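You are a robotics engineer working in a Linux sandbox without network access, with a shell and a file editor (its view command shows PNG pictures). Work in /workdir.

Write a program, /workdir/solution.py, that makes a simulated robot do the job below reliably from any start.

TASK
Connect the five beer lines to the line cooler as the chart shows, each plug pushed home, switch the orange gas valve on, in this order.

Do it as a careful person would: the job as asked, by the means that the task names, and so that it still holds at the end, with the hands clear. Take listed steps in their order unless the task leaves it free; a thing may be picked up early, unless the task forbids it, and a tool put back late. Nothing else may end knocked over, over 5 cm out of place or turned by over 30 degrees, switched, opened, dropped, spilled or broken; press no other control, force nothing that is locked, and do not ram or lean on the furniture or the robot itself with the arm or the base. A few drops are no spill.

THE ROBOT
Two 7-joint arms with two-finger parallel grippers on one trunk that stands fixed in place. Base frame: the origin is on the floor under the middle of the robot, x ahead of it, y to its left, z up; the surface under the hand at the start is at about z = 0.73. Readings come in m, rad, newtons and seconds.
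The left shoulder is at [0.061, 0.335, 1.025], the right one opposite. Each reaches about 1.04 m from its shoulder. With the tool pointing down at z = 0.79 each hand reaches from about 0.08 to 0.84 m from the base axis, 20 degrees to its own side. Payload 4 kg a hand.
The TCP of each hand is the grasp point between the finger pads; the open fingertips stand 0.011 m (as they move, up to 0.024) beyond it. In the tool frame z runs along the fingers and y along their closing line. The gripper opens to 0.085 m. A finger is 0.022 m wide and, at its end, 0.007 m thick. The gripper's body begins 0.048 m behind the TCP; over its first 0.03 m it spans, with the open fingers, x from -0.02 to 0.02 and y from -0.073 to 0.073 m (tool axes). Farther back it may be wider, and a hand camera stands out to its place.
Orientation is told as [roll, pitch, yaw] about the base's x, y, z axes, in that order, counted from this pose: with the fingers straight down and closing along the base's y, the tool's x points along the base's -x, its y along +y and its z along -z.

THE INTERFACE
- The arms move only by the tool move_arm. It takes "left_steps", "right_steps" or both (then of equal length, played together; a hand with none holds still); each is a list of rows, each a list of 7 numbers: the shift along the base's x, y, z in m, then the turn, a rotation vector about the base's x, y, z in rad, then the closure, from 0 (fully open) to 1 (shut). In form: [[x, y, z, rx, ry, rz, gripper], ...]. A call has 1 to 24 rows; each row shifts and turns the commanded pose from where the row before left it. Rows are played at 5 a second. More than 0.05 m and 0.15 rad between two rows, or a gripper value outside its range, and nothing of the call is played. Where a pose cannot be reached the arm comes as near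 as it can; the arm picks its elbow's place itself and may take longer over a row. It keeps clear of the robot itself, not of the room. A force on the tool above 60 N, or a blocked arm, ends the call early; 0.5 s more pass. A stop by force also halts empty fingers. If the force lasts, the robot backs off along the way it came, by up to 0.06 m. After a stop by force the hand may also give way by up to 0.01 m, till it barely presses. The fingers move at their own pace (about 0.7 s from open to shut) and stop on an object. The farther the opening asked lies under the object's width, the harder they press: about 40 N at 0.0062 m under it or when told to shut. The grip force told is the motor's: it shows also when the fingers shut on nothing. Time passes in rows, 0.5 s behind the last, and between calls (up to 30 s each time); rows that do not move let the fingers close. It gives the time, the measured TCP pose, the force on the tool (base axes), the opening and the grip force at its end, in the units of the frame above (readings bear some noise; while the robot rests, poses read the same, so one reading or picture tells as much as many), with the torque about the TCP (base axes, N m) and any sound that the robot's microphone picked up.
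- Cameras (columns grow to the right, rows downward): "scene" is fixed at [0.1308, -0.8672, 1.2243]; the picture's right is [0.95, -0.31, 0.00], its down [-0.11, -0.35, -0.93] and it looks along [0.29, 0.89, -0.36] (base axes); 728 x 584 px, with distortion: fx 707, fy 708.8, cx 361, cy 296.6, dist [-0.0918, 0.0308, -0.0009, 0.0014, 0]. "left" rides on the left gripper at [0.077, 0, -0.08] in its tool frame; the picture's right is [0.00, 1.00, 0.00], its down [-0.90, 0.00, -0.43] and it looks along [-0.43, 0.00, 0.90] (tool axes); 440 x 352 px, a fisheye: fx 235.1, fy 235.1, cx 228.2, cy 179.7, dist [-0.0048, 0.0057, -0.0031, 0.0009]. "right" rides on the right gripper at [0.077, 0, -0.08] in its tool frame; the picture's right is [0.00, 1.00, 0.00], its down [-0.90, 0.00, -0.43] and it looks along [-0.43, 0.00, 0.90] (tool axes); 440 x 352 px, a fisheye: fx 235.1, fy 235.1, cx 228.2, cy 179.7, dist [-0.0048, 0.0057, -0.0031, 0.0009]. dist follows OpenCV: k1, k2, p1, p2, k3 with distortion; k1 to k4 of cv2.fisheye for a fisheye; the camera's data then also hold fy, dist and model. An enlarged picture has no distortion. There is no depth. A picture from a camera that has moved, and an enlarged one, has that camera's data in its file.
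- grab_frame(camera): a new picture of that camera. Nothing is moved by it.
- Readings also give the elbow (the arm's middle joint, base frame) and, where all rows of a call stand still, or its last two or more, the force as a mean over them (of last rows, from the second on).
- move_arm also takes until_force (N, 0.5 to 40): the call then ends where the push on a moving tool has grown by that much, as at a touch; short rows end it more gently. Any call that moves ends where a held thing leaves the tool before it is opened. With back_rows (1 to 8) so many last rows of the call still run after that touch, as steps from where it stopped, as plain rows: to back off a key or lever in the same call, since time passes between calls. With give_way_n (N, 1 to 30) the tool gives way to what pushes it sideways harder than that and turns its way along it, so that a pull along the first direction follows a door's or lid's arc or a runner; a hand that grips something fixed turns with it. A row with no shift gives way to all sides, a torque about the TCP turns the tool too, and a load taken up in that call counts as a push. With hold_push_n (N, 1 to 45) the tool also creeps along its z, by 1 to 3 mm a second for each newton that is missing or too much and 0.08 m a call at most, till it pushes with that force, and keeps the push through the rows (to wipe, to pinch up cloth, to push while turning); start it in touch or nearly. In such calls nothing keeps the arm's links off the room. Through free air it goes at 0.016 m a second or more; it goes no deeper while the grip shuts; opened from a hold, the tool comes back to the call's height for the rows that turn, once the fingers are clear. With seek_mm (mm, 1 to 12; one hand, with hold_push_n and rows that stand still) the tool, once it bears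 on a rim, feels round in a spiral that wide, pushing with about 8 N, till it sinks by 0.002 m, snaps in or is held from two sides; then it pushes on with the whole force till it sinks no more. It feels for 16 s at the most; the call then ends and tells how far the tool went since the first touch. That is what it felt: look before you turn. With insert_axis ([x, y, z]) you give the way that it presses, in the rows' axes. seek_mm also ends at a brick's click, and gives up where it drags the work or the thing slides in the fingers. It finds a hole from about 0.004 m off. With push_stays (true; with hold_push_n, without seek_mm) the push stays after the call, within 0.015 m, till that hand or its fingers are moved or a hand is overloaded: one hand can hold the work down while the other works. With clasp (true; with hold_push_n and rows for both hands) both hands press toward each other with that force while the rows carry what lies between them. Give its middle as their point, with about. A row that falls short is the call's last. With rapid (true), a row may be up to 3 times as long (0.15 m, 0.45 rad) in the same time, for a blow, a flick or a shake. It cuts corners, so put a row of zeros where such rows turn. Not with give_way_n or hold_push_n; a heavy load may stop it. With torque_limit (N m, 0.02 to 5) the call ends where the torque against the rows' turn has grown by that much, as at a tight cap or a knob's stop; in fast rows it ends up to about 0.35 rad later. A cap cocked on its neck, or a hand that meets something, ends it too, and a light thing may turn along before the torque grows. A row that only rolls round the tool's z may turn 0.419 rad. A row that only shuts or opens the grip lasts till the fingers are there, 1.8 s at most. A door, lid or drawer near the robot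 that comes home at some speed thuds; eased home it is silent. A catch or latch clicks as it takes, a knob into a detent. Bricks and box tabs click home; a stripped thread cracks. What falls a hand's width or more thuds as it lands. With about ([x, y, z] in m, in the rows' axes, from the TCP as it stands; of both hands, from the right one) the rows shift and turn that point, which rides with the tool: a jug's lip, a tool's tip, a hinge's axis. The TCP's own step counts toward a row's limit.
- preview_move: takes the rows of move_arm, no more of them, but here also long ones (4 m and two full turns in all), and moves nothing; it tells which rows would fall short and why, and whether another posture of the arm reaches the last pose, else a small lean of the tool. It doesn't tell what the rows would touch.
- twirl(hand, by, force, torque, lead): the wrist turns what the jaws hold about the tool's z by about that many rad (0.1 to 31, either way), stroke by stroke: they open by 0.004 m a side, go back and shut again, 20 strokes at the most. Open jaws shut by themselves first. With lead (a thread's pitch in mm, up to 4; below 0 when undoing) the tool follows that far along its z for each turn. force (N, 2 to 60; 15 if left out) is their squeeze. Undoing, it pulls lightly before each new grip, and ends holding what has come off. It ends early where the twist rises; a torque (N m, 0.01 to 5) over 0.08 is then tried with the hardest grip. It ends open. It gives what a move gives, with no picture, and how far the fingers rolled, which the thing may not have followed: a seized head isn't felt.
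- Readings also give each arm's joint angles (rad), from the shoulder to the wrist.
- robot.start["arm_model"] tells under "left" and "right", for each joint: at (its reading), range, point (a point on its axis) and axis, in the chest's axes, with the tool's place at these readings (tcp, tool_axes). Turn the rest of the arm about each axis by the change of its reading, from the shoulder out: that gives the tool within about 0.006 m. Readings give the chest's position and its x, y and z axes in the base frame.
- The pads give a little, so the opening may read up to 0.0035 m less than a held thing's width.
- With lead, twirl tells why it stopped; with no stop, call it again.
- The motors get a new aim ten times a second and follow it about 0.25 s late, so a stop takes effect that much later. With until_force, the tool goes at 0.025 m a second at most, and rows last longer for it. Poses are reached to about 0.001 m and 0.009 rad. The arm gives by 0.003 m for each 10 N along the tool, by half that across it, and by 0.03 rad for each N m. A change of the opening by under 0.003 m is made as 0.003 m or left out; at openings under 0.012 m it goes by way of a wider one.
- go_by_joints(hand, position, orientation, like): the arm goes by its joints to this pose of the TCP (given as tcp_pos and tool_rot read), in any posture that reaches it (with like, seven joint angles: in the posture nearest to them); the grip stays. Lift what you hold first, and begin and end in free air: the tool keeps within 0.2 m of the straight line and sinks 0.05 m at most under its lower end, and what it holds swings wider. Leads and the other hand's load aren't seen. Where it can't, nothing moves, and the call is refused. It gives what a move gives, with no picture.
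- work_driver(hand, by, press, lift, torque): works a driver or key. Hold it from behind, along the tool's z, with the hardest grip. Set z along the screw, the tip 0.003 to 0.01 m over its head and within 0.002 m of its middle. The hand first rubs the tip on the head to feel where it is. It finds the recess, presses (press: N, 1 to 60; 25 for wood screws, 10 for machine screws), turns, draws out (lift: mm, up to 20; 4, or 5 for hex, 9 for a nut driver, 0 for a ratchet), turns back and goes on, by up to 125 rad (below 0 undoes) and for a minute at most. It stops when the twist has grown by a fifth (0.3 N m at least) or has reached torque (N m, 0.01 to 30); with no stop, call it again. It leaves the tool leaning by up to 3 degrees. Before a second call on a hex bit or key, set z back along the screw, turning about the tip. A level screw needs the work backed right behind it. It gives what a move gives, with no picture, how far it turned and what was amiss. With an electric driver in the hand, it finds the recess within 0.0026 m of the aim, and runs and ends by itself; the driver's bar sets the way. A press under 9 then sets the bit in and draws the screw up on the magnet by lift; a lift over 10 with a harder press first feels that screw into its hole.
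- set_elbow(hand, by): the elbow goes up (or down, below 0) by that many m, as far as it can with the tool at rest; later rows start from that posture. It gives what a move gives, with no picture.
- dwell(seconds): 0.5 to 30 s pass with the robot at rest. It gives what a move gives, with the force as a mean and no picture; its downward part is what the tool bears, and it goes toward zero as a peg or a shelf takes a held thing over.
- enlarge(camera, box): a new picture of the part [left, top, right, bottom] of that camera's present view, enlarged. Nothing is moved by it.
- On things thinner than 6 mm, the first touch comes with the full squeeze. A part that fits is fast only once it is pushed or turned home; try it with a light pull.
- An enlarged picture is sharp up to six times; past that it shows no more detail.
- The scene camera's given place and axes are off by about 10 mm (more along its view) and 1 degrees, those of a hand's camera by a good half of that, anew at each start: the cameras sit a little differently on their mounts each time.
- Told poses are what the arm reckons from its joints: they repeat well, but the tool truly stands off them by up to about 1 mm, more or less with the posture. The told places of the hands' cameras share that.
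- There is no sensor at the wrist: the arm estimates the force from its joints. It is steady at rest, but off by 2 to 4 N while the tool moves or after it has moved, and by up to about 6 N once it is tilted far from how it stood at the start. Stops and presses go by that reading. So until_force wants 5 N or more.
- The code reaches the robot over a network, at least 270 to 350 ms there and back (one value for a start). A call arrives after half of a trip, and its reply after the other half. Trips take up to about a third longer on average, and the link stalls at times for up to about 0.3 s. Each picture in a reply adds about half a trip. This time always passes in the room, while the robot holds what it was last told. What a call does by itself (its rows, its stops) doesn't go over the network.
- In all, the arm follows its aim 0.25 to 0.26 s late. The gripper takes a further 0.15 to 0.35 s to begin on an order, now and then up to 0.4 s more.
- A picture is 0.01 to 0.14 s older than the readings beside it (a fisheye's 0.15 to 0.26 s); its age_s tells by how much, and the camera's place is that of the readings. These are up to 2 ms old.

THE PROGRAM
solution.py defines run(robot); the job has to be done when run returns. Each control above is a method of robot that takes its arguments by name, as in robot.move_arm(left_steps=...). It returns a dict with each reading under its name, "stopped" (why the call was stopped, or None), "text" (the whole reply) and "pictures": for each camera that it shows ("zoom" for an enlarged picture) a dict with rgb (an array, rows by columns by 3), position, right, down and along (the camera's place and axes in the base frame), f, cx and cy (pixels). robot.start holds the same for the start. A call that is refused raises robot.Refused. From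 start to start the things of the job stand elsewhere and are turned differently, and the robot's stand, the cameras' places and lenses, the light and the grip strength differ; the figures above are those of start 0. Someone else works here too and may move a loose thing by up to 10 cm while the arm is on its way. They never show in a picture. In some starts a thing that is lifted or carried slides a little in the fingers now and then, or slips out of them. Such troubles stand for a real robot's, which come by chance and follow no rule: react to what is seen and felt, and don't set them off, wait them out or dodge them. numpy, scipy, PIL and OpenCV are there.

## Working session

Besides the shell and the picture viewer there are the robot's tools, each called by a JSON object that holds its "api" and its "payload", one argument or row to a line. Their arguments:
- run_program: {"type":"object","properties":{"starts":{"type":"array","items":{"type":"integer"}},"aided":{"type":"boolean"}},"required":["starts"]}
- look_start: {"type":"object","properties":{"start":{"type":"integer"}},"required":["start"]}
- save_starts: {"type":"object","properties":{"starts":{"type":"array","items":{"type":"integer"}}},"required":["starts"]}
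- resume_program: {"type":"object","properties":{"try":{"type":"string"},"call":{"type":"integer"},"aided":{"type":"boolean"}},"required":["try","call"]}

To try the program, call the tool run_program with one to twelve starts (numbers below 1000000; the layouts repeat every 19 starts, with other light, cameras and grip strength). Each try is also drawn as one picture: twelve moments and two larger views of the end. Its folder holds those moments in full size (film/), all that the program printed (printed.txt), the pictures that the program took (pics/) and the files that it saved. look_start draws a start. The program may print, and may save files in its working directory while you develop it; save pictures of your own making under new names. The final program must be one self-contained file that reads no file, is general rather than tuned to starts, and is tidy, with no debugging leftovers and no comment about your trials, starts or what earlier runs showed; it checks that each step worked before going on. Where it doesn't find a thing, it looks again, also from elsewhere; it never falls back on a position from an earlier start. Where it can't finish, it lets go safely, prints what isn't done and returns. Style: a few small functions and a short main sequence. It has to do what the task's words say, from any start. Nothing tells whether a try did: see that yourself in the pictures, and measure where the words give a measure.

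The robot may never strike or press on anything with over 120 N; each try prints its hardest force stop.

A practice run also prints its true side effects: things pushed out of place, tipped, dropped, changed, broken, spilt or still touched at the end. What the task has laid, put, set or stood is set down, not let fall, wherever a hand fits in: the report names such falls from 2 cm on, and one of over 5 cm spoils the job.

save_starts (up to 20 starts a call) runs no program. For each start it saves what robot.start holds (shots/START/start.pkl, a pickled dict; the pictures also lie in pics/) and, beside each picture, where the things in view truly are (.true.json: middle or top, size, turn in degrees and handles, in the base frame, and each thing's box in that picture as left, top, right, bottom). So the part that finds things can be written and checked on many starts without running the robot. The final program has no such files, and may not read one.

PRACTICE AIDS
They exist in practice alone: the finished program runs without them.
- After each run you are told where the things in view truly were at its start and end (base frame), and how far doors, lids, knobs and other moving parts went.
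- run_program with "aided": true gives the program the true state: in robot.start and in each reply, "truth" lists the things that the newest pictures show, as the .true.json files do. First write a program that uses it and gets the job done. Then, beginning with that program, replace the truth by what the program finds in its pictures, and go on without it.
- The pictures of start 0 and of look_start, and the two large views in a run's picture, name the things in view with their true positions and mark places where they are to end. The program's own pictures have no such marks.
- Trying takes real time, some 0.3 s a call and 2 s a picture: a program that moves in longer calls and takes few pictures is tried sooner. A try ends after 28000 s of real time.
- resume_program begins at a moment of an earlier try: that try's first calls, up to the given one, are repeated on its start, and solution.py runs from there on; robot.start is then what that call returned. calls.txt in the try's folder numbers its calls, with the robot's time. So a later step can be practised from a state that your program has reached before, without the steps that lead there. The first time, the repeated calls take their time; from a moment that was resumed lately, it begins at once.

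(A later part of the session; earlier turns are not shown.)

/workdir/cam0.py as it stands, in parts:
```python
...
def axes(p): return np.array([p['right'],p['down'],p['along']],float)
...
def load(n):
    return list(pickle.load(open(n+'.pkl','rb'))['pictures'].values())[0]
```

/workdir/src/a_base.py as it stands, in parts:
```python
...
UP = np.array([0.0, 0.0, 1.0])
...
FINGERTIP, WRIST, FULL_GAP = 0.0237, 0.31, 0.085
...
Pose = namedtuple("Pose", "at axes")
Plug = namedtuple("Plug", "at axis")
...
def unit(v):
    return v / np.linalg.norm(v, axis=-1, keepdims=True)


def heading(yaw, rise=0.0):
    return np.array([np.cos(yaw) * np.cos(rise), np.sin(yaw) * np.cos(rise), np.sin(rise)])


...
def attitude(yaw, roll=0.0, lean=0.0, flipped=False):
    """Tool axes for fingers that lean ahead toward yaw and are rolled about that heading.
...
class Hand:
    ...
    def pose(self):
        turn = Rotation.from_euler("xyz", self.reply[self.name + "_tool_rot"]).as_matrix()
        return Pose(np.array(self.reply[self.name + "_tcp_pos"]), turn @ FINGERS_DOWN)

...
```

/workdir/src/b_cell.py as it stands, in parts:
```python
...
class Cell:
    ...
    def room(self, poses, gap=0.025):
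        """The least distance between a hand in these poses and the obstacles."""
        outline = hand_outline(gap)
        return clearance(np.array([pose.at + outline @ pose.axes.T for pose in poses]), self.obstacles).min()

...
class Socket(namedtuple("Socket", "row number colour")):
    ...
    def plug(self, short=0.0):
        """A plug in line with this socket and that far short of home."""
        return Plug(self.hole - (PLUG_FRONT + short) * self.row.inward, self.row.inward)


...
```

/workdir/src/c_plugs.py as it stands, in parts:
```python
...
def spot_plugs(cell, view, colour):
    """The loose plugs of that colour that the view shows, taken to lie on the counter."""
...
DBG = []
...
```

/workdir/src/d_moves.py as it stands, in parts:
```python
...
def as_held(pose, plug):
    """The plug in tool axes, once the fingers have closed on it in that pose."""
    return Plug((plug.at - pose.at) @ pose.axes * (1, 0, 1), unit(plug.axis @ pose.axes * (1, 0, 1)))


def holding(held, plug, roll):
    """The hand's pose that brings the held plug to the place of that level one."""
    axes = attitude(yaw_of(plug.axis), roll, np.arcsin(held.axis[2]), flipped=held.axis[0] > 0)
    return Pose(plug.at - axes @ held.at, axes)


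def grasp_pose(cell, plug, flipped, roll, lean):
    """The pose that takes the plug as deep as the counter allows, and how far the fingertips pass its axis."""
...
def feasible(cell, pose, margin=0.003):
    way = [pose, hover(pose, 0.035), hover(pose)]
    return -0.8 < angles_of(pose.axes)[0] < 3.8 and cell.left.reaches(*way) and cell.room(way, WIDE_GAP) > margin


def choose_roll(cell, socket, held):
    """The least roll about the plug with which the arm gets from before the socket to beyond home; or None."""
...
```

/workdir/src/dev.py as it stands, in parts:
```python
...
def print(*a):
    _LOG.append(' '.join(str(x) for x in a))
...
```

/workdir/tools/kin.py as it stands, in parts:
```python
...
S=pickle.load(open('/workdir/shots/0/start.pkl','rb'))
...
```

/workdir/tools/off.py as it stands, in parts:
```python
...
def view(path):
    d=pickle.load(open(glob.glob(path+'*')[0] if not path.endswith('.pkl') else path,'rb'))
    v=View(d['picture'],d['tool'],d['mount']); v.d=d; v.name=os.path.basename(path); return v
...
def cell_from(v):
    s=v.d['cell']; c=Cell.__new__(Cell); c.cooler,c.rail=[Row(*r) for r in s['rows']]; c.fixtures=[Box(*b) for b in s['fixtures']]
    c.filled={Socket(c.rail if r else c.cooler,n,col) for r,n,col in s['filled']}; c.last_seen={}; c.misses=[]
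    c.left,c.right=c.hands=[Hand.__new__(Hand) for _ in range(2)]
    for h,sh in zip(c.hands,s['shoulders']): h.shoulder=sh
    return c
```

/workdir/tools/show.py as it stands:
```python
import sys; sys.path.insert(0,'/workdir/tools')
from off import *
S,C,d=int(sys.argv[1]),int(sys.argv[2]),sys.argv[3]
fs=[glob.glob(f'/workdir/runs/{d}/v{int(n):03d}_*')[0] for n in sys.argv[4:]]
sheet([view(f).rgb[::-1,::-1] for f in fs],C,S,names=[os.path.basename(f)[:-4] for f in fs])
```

View /workdir/v/a.png

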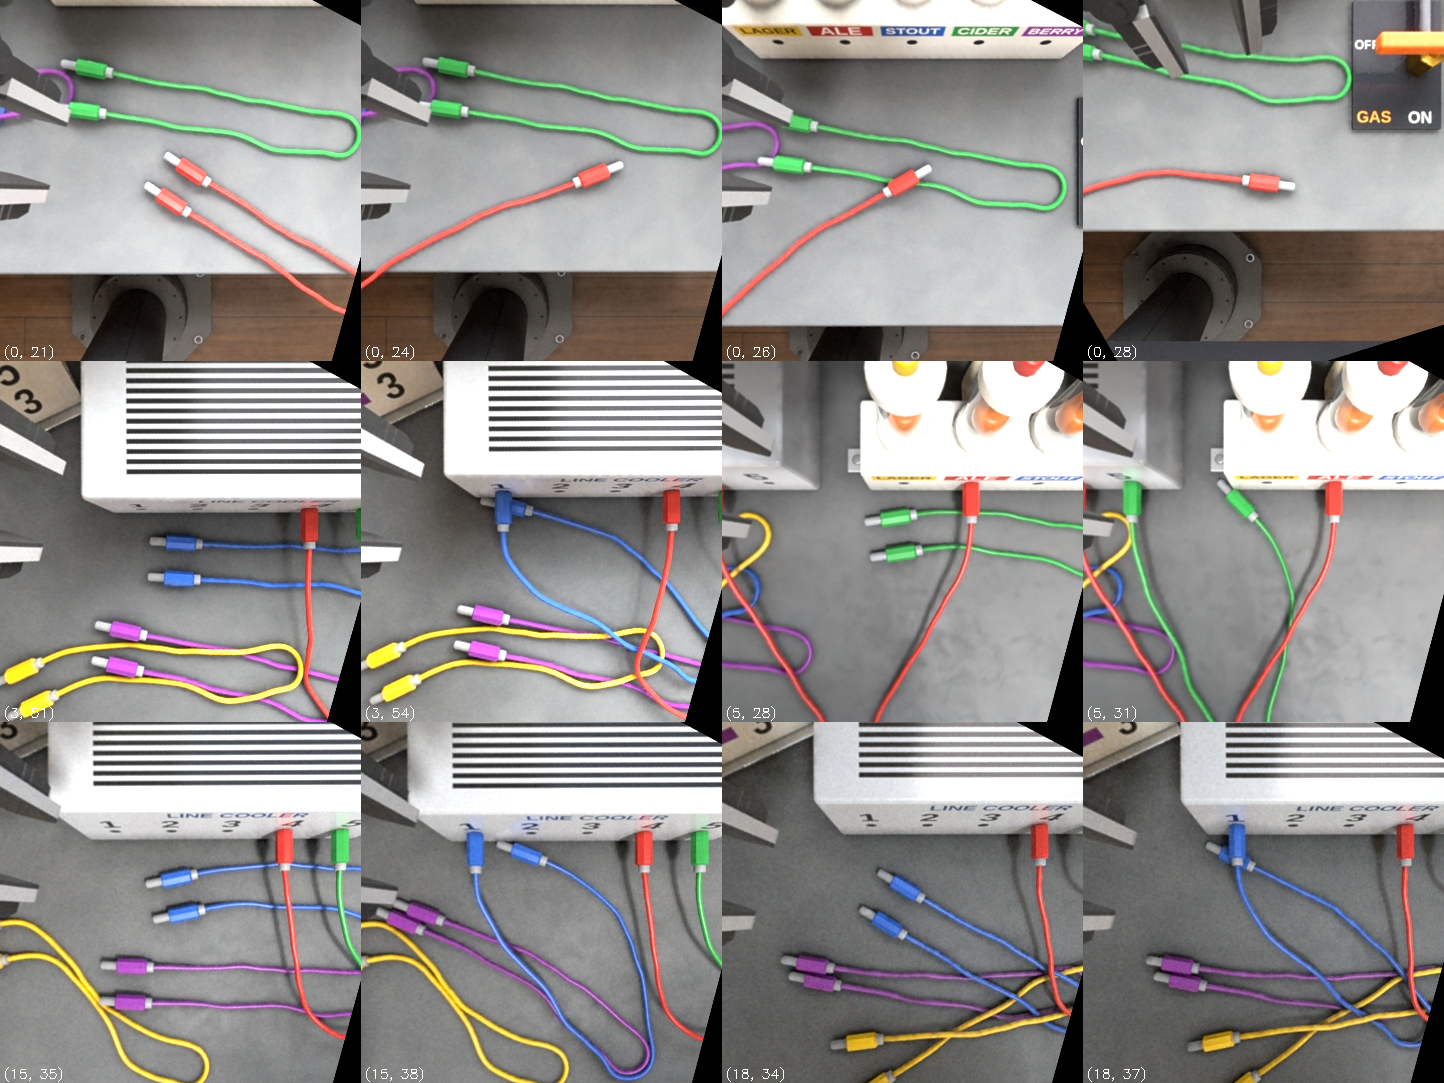

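```bash
cd /workdir; cat tools/kin.py; python3 - <<'E'
import pickle,numpy as np
s=pickle.load(open('shots/0/start.pkl','rb'))
for h in ('left','right'): print(h, s['arm_model'][h]['range'], s['arm_model'][h]['at'])
E
grep -n -A32 'v027_close_in' runs/012_start3/log.txt | cut -c1-250
```

```text
import pickle, numpy as np, sys
sys.path.insert(0,'/workdir/src')
from a_base import *
np.set_printoptions(precision=3,suppress=True,linewidth=200)
S=pickle.load(open('/workdir/shots/0/start.pkl','rb'))
def fk(h,q,S=S):
    m=S['arm_model'][h]; R=np.eye(3); t=np.zeros(3); pts=[];axs=[]
    for a,p,ax,qq in zip(m['at'],m['point'],m['axis'],q):
        p=np.array(p);ax=np.array(ax)
        pts.append(R@p+t); axs.append(R@ax)
        r=Rotation.from_rotvec(ax*(qq-a)).as_matrix()
        t=t+R@(p-r@p); R=R@r
    c=np.array(S['chest position'])
    return Pose(R@m['tcp']+t+c, R@np.array(m['tool_axes']).T), np.array(pts)+c, np.array(axs)
def ik(h,pose,q0,w=0.02,swivel=None):
    lim=np.array(S['arm_model'][h]['range'])
    def r(q):
        p,pts,_=fk(h,q)
        return np.r_[(p.at-pose.at)*10, Rotation.from_matrix(p.axes@pose.axes.T).as_rotvec()*3, w*(q-q0)]
    s=optimize.least_squares(r,np.clip(q0,lim[:,0]+1e-3,lim[:,1]-1e-3),bounds=(lim[:,0],lim[:,1]))
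    return s.x, np.linalg.norm(s.fun[:6])
def swivel(h,q):
    p,pts,_=fk(h,q); s,e,w=pts[1],pts[3],pts[5]; a=unit(w-s)
    up=unit(UP-a*a[2]); out=np.cross(up,a)*(1 if h=='left' else -1); v=e-s
    return np.arctan2(v@out,v@up)
def iks(h,pose,psi,q0=None):
    if q0 is None: q0=np.array([-0.4,1.0,-0.9,1.9,0.9,1.0,1.9 if angles_of(pose.axes)[0]<1 else 0.3])
    def r(q):
        p,pts,_=fk(h,q)
        return np.r_[(p.at-pose.at)*10, Rotation.from_matrix(p.axes@pose.axes.T).as_rotvec()*3, swivel(h,q)-psi]
    s=optimize.least_squares(r,q0)
    lim=np.array(S['arm_model'][h]['range'])
    return s.x, np.linalg.norm(s.fun[:6]), np.minimum(s.x-lim[:,0],lim[:,1]-s.x).min()
left [[-3.05433, 3.05433], [-2.19911, 2.19911], [-3.05433, 3.05433], [0.03491, 2.53073], [-3.05433, 3.05433], [-2.04204, 2.04204], [-3.05433, 3.05433]] [0.09948, 0.22305, -0.39951, 1.34321, 0.08709, 1.59244, 2.65517]
right [[-3.05433, 3.05433], [-2.19911, 2.19911], [-3.05433, 3.05433], [0.03491, 2.53073], [-3.05433, 3.05433], [-2.04204, 2.04204], [-3.05433, 3.05433]] [-0.84317, 0.40998, -1.61111, 1.47568, 0.41242, 1.6729, 2.41501]
85:  PIC v027_close_in call 69
86-MISFIT2 0.037
87-  close_in -> [0.3217 0.0689 0.7403] yaw 45 rise -3.2 err [-0.8  0.4 -0. ] tilt 87 grasp [0.78 0.   0.29] True
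88-WAYS [(np.float32(0.03), np.float64(-0.012), np.float64(0.0), 0.024), (np.float32(0.03), np.float64(0.0), np.float64(0.0), 0.024), (np.float32(0.04), np.float64(0.0), np.float64(0.0), 0.019), (np.float32(0.05), np.float64(-0.012), np.float64(0.0),
89-   m70 147.6 seize l n5 [0.2956 0.0429 0.8131] [0.78 0.01 0.3 ] e [ 0.3  0.  -0.3] F [ 2.8 -2.5 -0.2] 0.0245 sw 0.38   
90-   m71 151.6 seize l n16 [0.3073 0.0544 0.7585] [0.78 0.   0.3 ] e [ 0.2 -0.2  0.2] F [ 1.7 -1.  -0.6] 0.0245 sw 0.36   
91-   m72 152.9 seize l n1 [0.3149 0.0626 0.7589] [0.78 0.   0.3 ] e [-0.8 -0.4 -0.1] F [ 0.9 -1.8 -1.3] 0.0248 sw 0.36   
92-   m73 154.8 seize l n3 [0.3151 0.0629 0.7598] [ 0.77 -0.    0.3 ] e [-0.6 -0.1  0.8] F [ 1.3 -3.5  1.9] 0.0148 sw 0.36   
93-  seize -> True
94-   m74 167.2 carry l n18 [ 0.4607 -0.0392  0.7883] [ 0.   -0.    0.36] e [-0.1  0.7 -0.8] F [ 1.  -1.4 -2. ] 0.0148 sw 0.45 [ 0.5  0.8 -0.6  1.8  1.2  0.8  1.3]  
95-  PIC v028_plug_in call 75
96-MISFIT [np.float64(0.046), np.float64(0.043), np.float64(0.051)]
97-  measure_held -> [-0.0075  0.0009  0.021 ] lean 0.357 d [-4.8  0.9 -0.3] 0.002 err [-6.9  1.7  3.3] tilt 93
98-HOLE [-0.   0.3  1.1] 0.0
99-   m76 169.8 enter l n1 [ 0.4748 -0.0412  0.7883] [ 0.   -0.    0.36] e [-3.6 -0.8  0.1] F [-1.3 -0.6 -1.6] 0.0148 sw 0.46  stopped in row 1 (left hand): the force on the tool changed by as much as was asked; the c 
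100-   m77 171.4 enter l n7 [ 0.4749 -0.0409  0.7886] [-0.   -0.    0.35] e [-13.5  -0.5   0.4] F [-1.2 -0.6 -1.1] 0.0148 sw 0.46  stopped in row 4 (left hand): the force on the tool changed by as much as was asked; the c 
101-RIM [-22.5  -0.5   0.4]
102-   m78 176.7 enter l n2 [ 0.4853 -0.0368  0.7925] [0.   0.   0.35] e [10.4  4.1  3.9] F [ 1.4 -1.2 -1.7] 0.0 sw 0.47  stopped in row 2 (left hand): the held thing left the tool; the commanded pose is now the  the left tool went since the first to
103-   m79 178.7 let_go l n3 [ 0.4852 -0.037   0.7926] [0.   0.   0.35] e [-0.1 -0.2  0.1] F [ 1.4 -1.3 -1.9] 0.04 sw 0.47   
104-   m80 180.3 let_go l n4 [ 0.4679 -0.0373  0.8395] [0.   0.   0.35] e [-0.3 -0.3  0. ] F [ 1.2 -0.6 -2.2] 0.04 sw 0.48   
105-   m81 184.8 look_down l n16 [0.3629 0.1917 0.9477] [ 1.3   0.   -0.15] e [0.3 0.2 0.5] F [ 2.7 -2.6 -1.2] 0.0239 sw 0.26   
106-  PIC v029_find_plug call 82
107-  PIC v030_find_plug call 83
108-   m84 191.2 look_down l n6 [0.3232 0.251  0.94  ] [ 1.3  -0.   -0.15] e [-0.2 -0.7  0.1] F [ 1.6 -1.8 -0.8] 0.0239 sw 0.15   
109-  PIC v031_find_plug call 85
110-  PIC v032_find_plug call 86
111-   m87 198.9 look_down l n7 [0.4138 0.2525 0.9396] [ 1.31  0.   -0.15] e [ 0.4  0.7 -0.3] F [-0.9 -1.2  0.7] 0.0239 sw 0.31   
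112-  PIC v033_find_plug call 88
113-  PIC v034_find_plug call 89
114-   m90 206.6 look_down l n10 [0.3231 0.0515 0.9405] [ 1.3  -0.   -0.15] e [-0.6 -0.2  0.6] F [ 0.4 -1.7 -0.9] 0.0239 sw 0.31   
115-  PIC v035_find_plug call 91
116-  PIC v036_find_plug call 92
117-   m93 212.8 look_down l n7 [0.4145 0.0519 0.9399] [ 1.3  -0.   -0.15] e [ 0.8  0.1 -0. ] F [ 0.9 -1.2 -1.3] 0.0239 sw 0.4   
```

```bash
cd /workdir; python3 tools/show.py 360 4 012_start3 27 28 29 37 38 39 40 41
```

```text
(no output)
```

View /workdir/v/a.png

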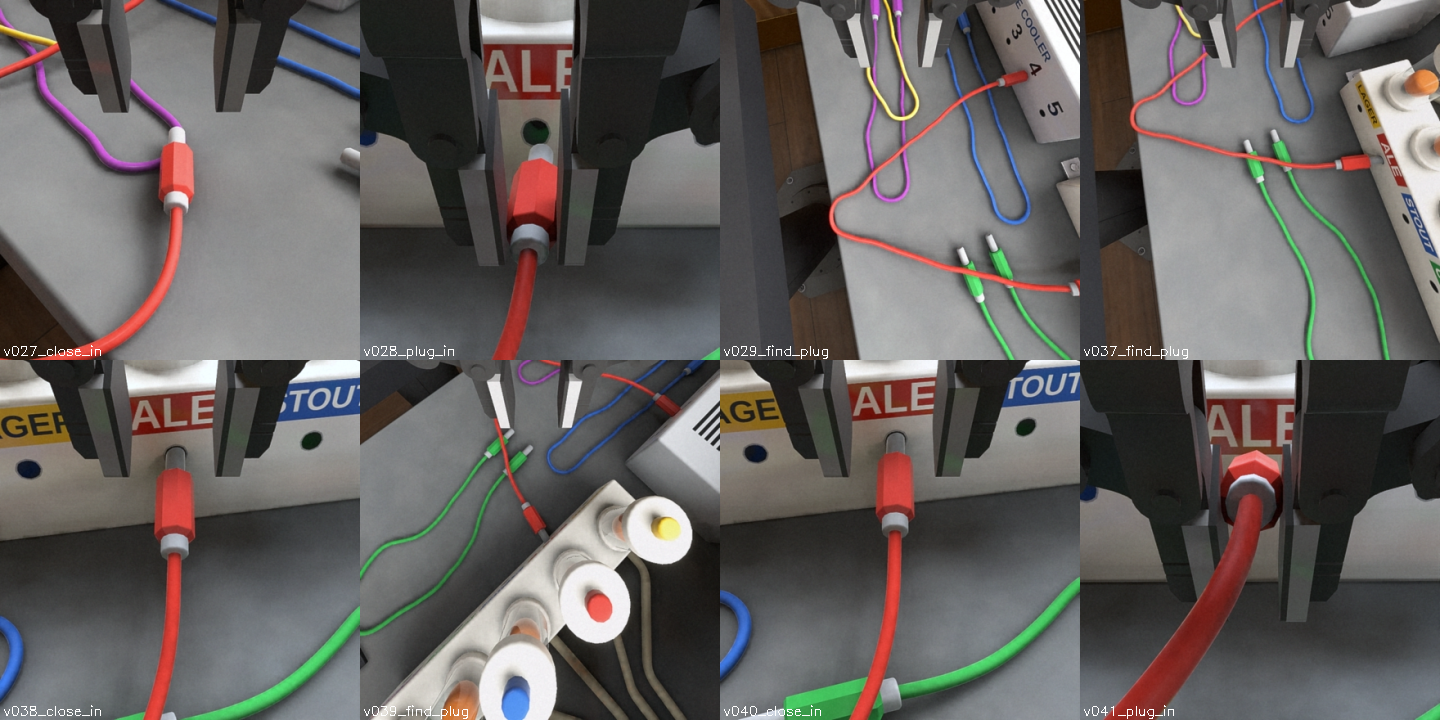

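```bash
cd /workdir; cat > /tmp/m.py <<'E'
import sys; sys.path.insert(0,'/workdir/tools')
from kin import *
m=S['arm_model']['left']; P=np.array(m['point'])+S['chest position']; print(P, np.linalg.norm(P[3]-P[1]), np.linalg.norm(P[5]-P[3]))
sh=P[1]; A,B=np.linalg.norm(P[3]-P[1]), np.linalg.norm(P[5]-P[3])
def j7(pose,psi):
    w=pose.at-WRIST*pose.axes[:,2]; d=np.linalg.norm(w-sh); a=(w-sh)/d
    up=unit(UP-a*a[2]); out=np.cross(up,a)
    k=(A*A-B*B+d*d)/(2*d); e=sh+k*a+np.sqrt(max(A*A-k*k,0))*(np.cos(psi)*up+np.sin(psi)*out)
    f=unit(w-e)@pose.axes
    return np.arctan2(f[1],f[0]), np.arccos(f[2])
import re
for run in ('012_start12','012_start0'):
  for l in open(f'/workdir/runs/{run}/log.txt'):
    g=re.search(r'(carry|close_in) l n\d+ \[(.*?)\] \[(.*?)\].* sw (\S+) \[(.*?)\]',l)
    if g:
        at=np.array(g[2].split(),float); an=np.array(g[3].split(),float); q=np.array(g[5].split(),float)
        print(at,an,g[4],q[4:],np.round(j7(Pose(at,attitude(*an)),float(g[4])),2),np.round(j7(Pose(at,attitude(*an)),0.35),2))
E
python3 /tmp/m.py
```

```text
[[0.06  0.33  0.896]
 [0.06  0.335 1.025]
 [0.107 0.337 1.23 ]
 [0.151 0.327 1.436]
 [0.332 0.224 1.441]
 [0.425 0.174 1.443]
 [0.425 0.174 1.275]] 0.4207911001910568 0.31444201373226194
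[0.284 0.042 0.826] [ 1.67 -0.    0.35] 0.47 [ 0.6  1.2 -0.1] [0.1  1.19] [0.01 1.13]
[0.46  0.239 0.788] [ 0.   -0.    0.35] 0.36 [1.7 0.4 1.2] [-1.17  0.47] [-1.17  0.46]
[ 0.302 -0.029  0.83 ] [ 1.84  0.08 -0.  ] 0.23 [0.2 0.8 0.2] [-0.15  0.77] [-0.01  0.8 ]
[0.346 0.029 0.827] [-0.63  0.    0.35] 0.31 [1.4 0.4 1.6] [-1.57  0.41] [-1.56  0.44]
[0.461 0.01  0.789] [-0.    0.01  0.35] 0.34 [1.1 0.6 1.3] [-1.33  0.67] [-1.32  0.68]
[0.414 0.061 0.827] [ 1.33 -0.    0.35] 0.25 [0.6 1.1 0.5] [-0.53  1.11] [-0.46  1.16]
[0.461 0.19  0.788] [-0.   -0.    0.35] 0.17 [1.6 0.3 1.1] [-1.16  0.32] [-1.16  0.5 ]
[0.461 0.086 0.827] [0.34 0.   0.35] 0.28 [1.  0.7 1.2] [-1.2   0.73] [-1.15  0.78]
[ 0.461 -0.111  0.788] [0.   0.   0.35] 0.42 [1.  0.8 1.4] [-1.42  0.87] [-1.46  0.82]
[0.316 0.298 0.826] [1.86 0.   0.35] 0.04 [0.4 0.7 0.5] [-0.44  0.73] [-0.09  0.9 ]
[0.461 0.34  0.788] [-0.   -0.01  0.35] 0.4 [1.9 0.4 1.4] [-1.35  0.39] [-1.3   0.35]
[0.387 0.29  0.826] [ 0.43 -0.    0.35] 0.23 [1.5 0.4 0.9] [-0.92  0.48] [-0.89  0.6 ]
[0.461 0.071 0.787] [0.   0.   0.36] 0.3 [1.3 0.5 1.3] [-1.23  0.56] [-1.21  0.6 ]
[0.365 0.425 0.827] [1.01 0.01 0.35] -0.04 [1.1 0.3 1.1] [-1.06  0.29] [-0.78  0.66]
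[0.461 0.29  0.789] [0.   0.   0.34] -0.32 [ 1.3 -0.3  1.7] [1.48 0.28] [-1.27  0.4 ]
[0.357 0.497 0.83 ] [ 0.76 -0.09  0.  ] -0.56 [ 2.2 -0.9  0.8] [2.41 0.83] [-2.46  0.58]
[0.371 0.493 0.826] [ 0.91 -0.    0.35] -0.5 [ 1.7 -0.3  0.9] [2.26 0.3 ] [-1.04  0.55]
[ 0.463 -0.171  0.788] [-0.    0.    0.35] 0.24 [0.7 0.8 1.6] [-1.61  0.86] [-1.55  0.92]
[0.453 0.428 0.827] [1.52 0.   0.35] -0.19 [0.3 0.6 1.4] [-1.37  0.57] [-0.75  0.89]
[0.461 0.389 0.788] [ 0.   -0.    0.35] -0.03 [ 1.  -0.1  2.3] [0.63 0.13] [-1.47  0.3 ]
[0.458 0.433 0.826] [ 0.89 -0.09  0.43] -0.25 [ 1.  -0.   1.3] [-0.79  0.01] [-0.76  0.61]
[ 0.459 -0.051  0.79 ] [-0.    0.    0.43] -0.1 [0.6 0.4 1.6] [-1.63  0.44] [-1.2   0.75]
[ 0.358 -0.146  0.827] [ 1.   -0.01  0.35] 0.29 [0.6 1.3 0.7] [-0.68  1.35] [-0.65  1.37]
[0.512 0.14  0.788] [-0.    0.    0.35] 0.21 [1.2 0.4 1.5] [-1.51  0.4 ] [-1.43  0.53]
[ 0.408 -0.17   0.831] [ 1.94  0.09 -0.  ] 0.25 [0.2 1.1 0.2] [-0.16  1.15] [-0.09  1.17]
[ 0.455 -0.136  0.831] [ 2.09  0.09 -0.  ] 0.22 [0.1 1.1 0.1] [-0.12  1.15] [-0.04  1.16]
[ 0.36  -0.229  0.83 ] [ 1.44  0.09 -0.  ] 0.33 [0.2 1.3 0.5] [-0.51  1.3 ] [-0.5  1.3]
[ 0.491 -0.205  0.83 ] [ 2.1   0.09 -0.  ] 0.23 [0.1 1.4 0.1] [-0.12  1.42] [-0.08  1.43]
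[ 0.37  -0.248  0.83 ] [1.32 0.09 0.01] 0.35 [0.2 1.4 0.7] [-0.64  1.42] [-0.64  1.42]
[ 0.446 -0.246  0.831] [ 1.88 -0.   -0.  ] 0.23 [0.2 1.4 0.2] [-0.2   1.42] [-0.17  1.43]
[ 0.378 -0.284  0.831] [ 1.43 -0.    0.  ] 0.32 [0.3 1.4 0.5] [-0.51  1.42] [-0.5   1.43]
[ 0.379 -0.284  0.83 ] [ 1.44  0.   -0.  ] 0.31 [0.3 1.4 0.5] [-0.5   1.42] [-0.49  1.42]
```

```bash
cd /workdir; cat >> /tmp/m.py <<'E'
print()
for x in (0.25,0.35,0.45,0.53):
  for y in (-0.3,-0.15,0,0.15,0.3,0.45):
    row=[]
    for yaw in np.radians([-30,-45,-60,-75,-90,-105,-120,-135,-150,-180]):
        p=Pose(np.array([x,y,0.758]),attitude(yaw,0,0.35)); d=np.linalg.norm(p.at-WRIST*p.axes[:,2]-sh)
        a,b=j7(p,0.35); row.append(f"{(-a+1)%(2*np.pi)-1:5.1f}/{b:.1f}{'*' if not 0.25<d<0.71 else ' '}")
    print(x,f'{y:5.2f}',' '.join(row))
E
python3 /tmp/m.py | tail -24
```

```text
0.25 -0.30   1.7/0.8    1.9/0.7    2.2/0.6    2.6/0.5    3.1/0.5    3.6/0.6    4.0/0.7    4.4/0.8    4.6/1.0    5.1/1.4 
0.25 -0.15   1.2/0.6    1.4/0.5    1.7/0.4    2.0/0.3    2.7/0.2    3.6/0.3    4.1/0.4    4.5/0.5    4.7/0.7    5.2/1.0 
0.25  0.00   0.7/0.6    0.8/0.5    0.9/0.4    1.2/0.3    1.5/0.2    2.8/0.1    4.4/0.2    4.7/0.3    4.9/0.5    5.3/0.7 
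0.25  0.15   0.2/0.8*   0.4/0.8*   0.7/0.7*   1.0/0.5*   1.3/0.3*   1.5/0.1*   4.8/0.1    5.0/0.2    5.1/0.4   -0.9/0.6 
0.25  0.30   0.7/1.6*   1.1/0.9*   1.4/0.5*   1.6/0.3*   2.1/0.1*   4.8/0.1*   5.1/0.2    5.2/0.4   -0.9/0.4   -0.7/0.6 
0.25  0.45   1.5/0.2*   2.0/0.0*   4.9/0.1*   5.1/0.3    5.2/0.4   -0.9/0.5   -0.8/0.6   -0.7/0.6   -0.6/0.7   -0.4/0.7 
0.35 -0.30   1.9/0.8    2.2/0.7    2.6/0.6    3.0/0.6    3.5/0.6    3.9/0.7    4.2/0.9    4.5/1.0    4.8/1.2    5.2/1.8*
0.35 -0.15   1.5/0.6    1.8/0.5    2.2/0.4    2.7/0.3    3.4/0.3    4.0/0.4    4.4/0.6    4.6/0.7    4.9/0.9   -1.0/1.2 
0.35  0.00   1.1/0.5    1.2/0.4    1.5/0.3    2.1/0.2    3.5/0.1    4.2/0.3    4.6/0.4    4.8/0.6    5.1/0.7   -0.9/0.9 
0.35  0.15   0.7/0.5*   0.9/0.4*   1.2/0.3    1.5/0.1    4.2/0.1    4.7/0.2    4.9/0.4    5.1/0.5    5.3/0.6   -0.7/0.8 
0.35  0.30   0.9/0.5*   1.2/0.3*   1.4/0.1*   4.7/0.1    4.9/0.2    5.0/0.4    5.2/0.5   -0.9/0.6   -0.8/0.7   -0.5/0.8 
0.35  0.45   1.4/0.1    4.6/0.1    4.9/0.2    5.0/0.4    5.2/0.5   -0.9/0.6   -0.8/0.7   -0.6/0.8   -0.5/0.8   -0.3/0.9 
0.45 -0.30   2.2/0.9    2.5/0.8    2.9/0.7    3.3/0.7    3.7/0.8    4.0/0.9    4.3/1.1    4.6/1.4*   4.9/1.7*  -0.9/1.8*
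0.45 -0.15   1.9/0.6    2.3/0.5    2.7/0.4    3.3/0.4    3.8/0.5    4.2/0.6    4.5/0.8    4.8/1.0    5.0/1.1   -0.9/1.5 
0.45  0.00   1.6/0.4    1.9/0.3    2.6/0.2    3.4/0.2    4.1/0.3    4.4/0.5    4.7/0.6    4.9/0.8    5.2/0.9   -0.7/1.2 
0.45  0.15   1.3/0.3    1.6/0.2    2.6/0.1    4.0/0.2    4.5/0.3    4.8/0.5    5.0/0.6    5.2/0.8   -0.9/0.9   -0.6/1.0 
0.45  0.30   1.4/0.2    2.2/0.1    4.2/0.1    4.6/0.3    4.9/0.4    5.1/0.6    5.2/0.7   -0.9/0.8   -0.7/0.9   -0.4/1.0 
0.45  0.45   3.6/0.1    4.4/0.2    4.7/0.4    4.9/0.5    5.1/0.7   -1.0/0.8   -0.8/0.9   -0.6/1.0   -0.5/1.0   -0.2/1.1 
0.53 -0.30   2.4/1.0    2.7/0.9    3.1/0.9    3.5/0.9    3.8/1.0    4.2/1.3*   4.4/1.5*   4.7/1.6*   4.9/1.7*  -0.9/1.8*
0.53 -0.15   2.2/0.6    2.6/0.5    3.1/0.5    3.6/0.6    4.0/0.7    4.3/0.8    4.6/1.0    4.8/1.2    5.1/1.4   -0.7/1.9*
0.53  0.00   2.1/0.4    2.5/0.3    3.2/0.3    3.8/0.4    4.2/0.5    4.5/0.7    4.8/0.8    5.0/1.0    5.2/1.2   -0.6/1.4 
0.53  0.15   2.0/0.3    2.7/0.2    3.6/0.2    4.2/0.4    4.5/0.5    4.8/0.7    5.0/0.8    5.2/1.0   -0.9/1.1   -0.5/1.2 
0.53  0.30   2.5/0.2    3.6/0.2    4.2/0.3    4.6/0.5    4.8/0.6    5.0/0.8    5.2/0.9   -0.9/1.0   -0.7/1.1   -0.3/1.2 
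0.53  0.45   3.8/0.2    4.3/0.4    4.6/0.5    4.9/0.7    5.1/0.8    5.3/0.9   -0.8/1.1   -0.6/1.1   -0.4/1.2   -0.1/1.3 
```

```bash
cd /workdir; cat > /tmp/m.py <<'E'
import sys; sys.path.insert(0,'/workdir/tools')
from off import *
v=view('runs/012_start0/v028'); c=cell_from(v)
s=Socket(c.rail,1,'red'); p=Plug(np.array([0.35,-0.23,0.7375]),heading(-1.7))
for lean in (0.5,0.55,0.6,0.65,0.7,0.75):
    pose,bite=grasp_pose(c,Plug(p.at+0.02*(lean-0.35)*p.axis,p.axis),True,0,lean); held=as_held(pose,p)
    print(lean,bite,feasible(c,pose),[ (round(c.room([holding(held,Socket(c.rail,n,'red').plug(),0)],0.015),4), choose_roll(c,Socket(c.rail,n,'red'),held)) for n in (0,4)], c.room([holding(held,s.plug(),0)],0.04))
for run,a,col in (('012_start3',54,'blue'),('012_start18',37,'blue'),('012_start15',38,'blue'),('012_start5',31,'green')):
    out=[]
    for n in range(a,a+14):
        v=view(f'runs/{run}/v{n:03d}'); c=cell_from(v); DBG.clear()
        ps=spot_plugs(c,v,col); out.append((n,len(ps),[(round(float(d[2]),2),round(float(d[3]),2)) for d in DBG]))
    print(run,out)
E
python3 /tmp/m.py
```

```text
0.5 0.0021036178801900414 True [(np.float64(-0.0136), np.float64(-0.4)), (np.float64(-0.0136), None)] -0.013612249041072694
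0.55 0.001607249691345433 True [(np.float64(-0.0092), np.float64(-0.4)), (np.float64(-0.0092), None)] -0.009230200866952554
0.6 0.0011010212929389506 True [(np.float64(-0.0031), np.float64(-0.4)), (np.float64(-0.0031), None)] -0.0030804341029789933
0.65 0.0005812564342205418 True [(np.float64(0.0029), np.float64(0.0)), (np.float64(0.0029), np.float64(0.0))] 0.0028913097237235133
0.7 4.364917903617919e-05 True [(np.float64(0.0026), np.float64(0.0)), (np.float64(0.0026), np.float64(0.0))] 0.0025586163667020503
0.75 -0.0005169506919751979 True [(np.float64(0.0023), np.float64(0.0)), (np.float64(0.0023), np.float64(0.0))] 0.0023037960710591346
012_start3 [(54, 1, [(1.02, 0.09), (0.9, 0.25)]), (55, 0, [(0.88, 0.15)]), (56, 0, []), (57, 0, []), (58, 0, [(0.92, 0.26), (0.88, 0.2)]), (59, 0, [(0.94, 0.3)]), (60, 0, []), (61, 0, []), (62, 0, [(0.91, 0.25), (0.86, 0.26)]), (63, 0, [(0.9, 0.24)]), (64, 0, [(0.89, 0.26)]), (65, 0, []), (66, 1, [(1.15, 0.17), (0.92, 0.29)]), (67, 0, [(1.15, 0.19), (0.94, 0.3)])]
012_start18 [(37, 0, [(0.9, 0.11)]), (38, 0, []), (39, 1, [(1.1, 0.14)]), (40, 0, []), (41, 0, []), (42, 0, []), (43, 0, []), (44, 0, []), (45, 0, []), (46, 0, []), (47, 1, [(1.18, 0.1), (0.87, 0.21)]), (48, 1, [(1.09, 0.13)]), (49, 1, [(1.23, 0.09)]), (50, 1, [(1.19, 0.1)])]
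012_start15 [(38, 1, [(1.3, 0.03), (0.89, 0.21), (0.87, 0.2)]), (39, 1, [(1.3, 0.04), (0.89, 0.23)]), (40, 1, [(1.3, 0.04), (0.94, 0.19), (0.88, 0.21), (0.87, 0.29)]), (41, 1, [(1.3, 0.06), (0.9, 0.22), (0.88, 0.23), (0.86, 0.31)]), (42, 1, [(1.27, 0.09)]), (43, 1, [(1.26, 0.12), (1.01, 0.16)]), (44, 1, [(1.29, 0.04), (0.89, 0.18), (0.87, 0.2)]), (45, 1, [(1.29, 0.06), (0.87, 0.2), (0.87, 0.21)]), (46, 1, [(1.3, 0.07), (0.91, 0.23)]), (47, 1, [(1.29, 0.1), (0.9, 0.22)]), (48, 1, [(1.29, 0.05), (0.86, 0.17)]), (49, 1, [(1.28, 0.07), (0.87, 0.18)]), (50, 0, [(0.96, 0.24), (0.85, 0.25)]), (51, 1, [(1.26, 0.06), (0.95, 0.29), (0.89, 0.26)])]
012_start5 [(31, 1, [(1.3, 0.03)]), (32, 1, [(1.29, 0.04)]), (33, 1, [(1.3, 0.04)]), (34, 1, [(1.29, 0.05)]), (35, 1, [(1.3, 0.04)]), (36, 1, [(1.29, 0.06)]), (37, 1, [(1.25, 0.05)]), (38, 0, [(0.93, 0.09)]), (39, 1, [(1.29, 0.04), (0.91, 0.15)]), (40, 1, [(1.28, 0.07), (0.9, 0.16)]), (41, 1, [(1.29, 0.02)]), (42, 1, [(1.27, 0.05)]), (43, 1, [(1.29, 0.06)]), (44, 1, [(1.25, 0.07), (0.88, 0.19), (0.86, 0.21)])]
```

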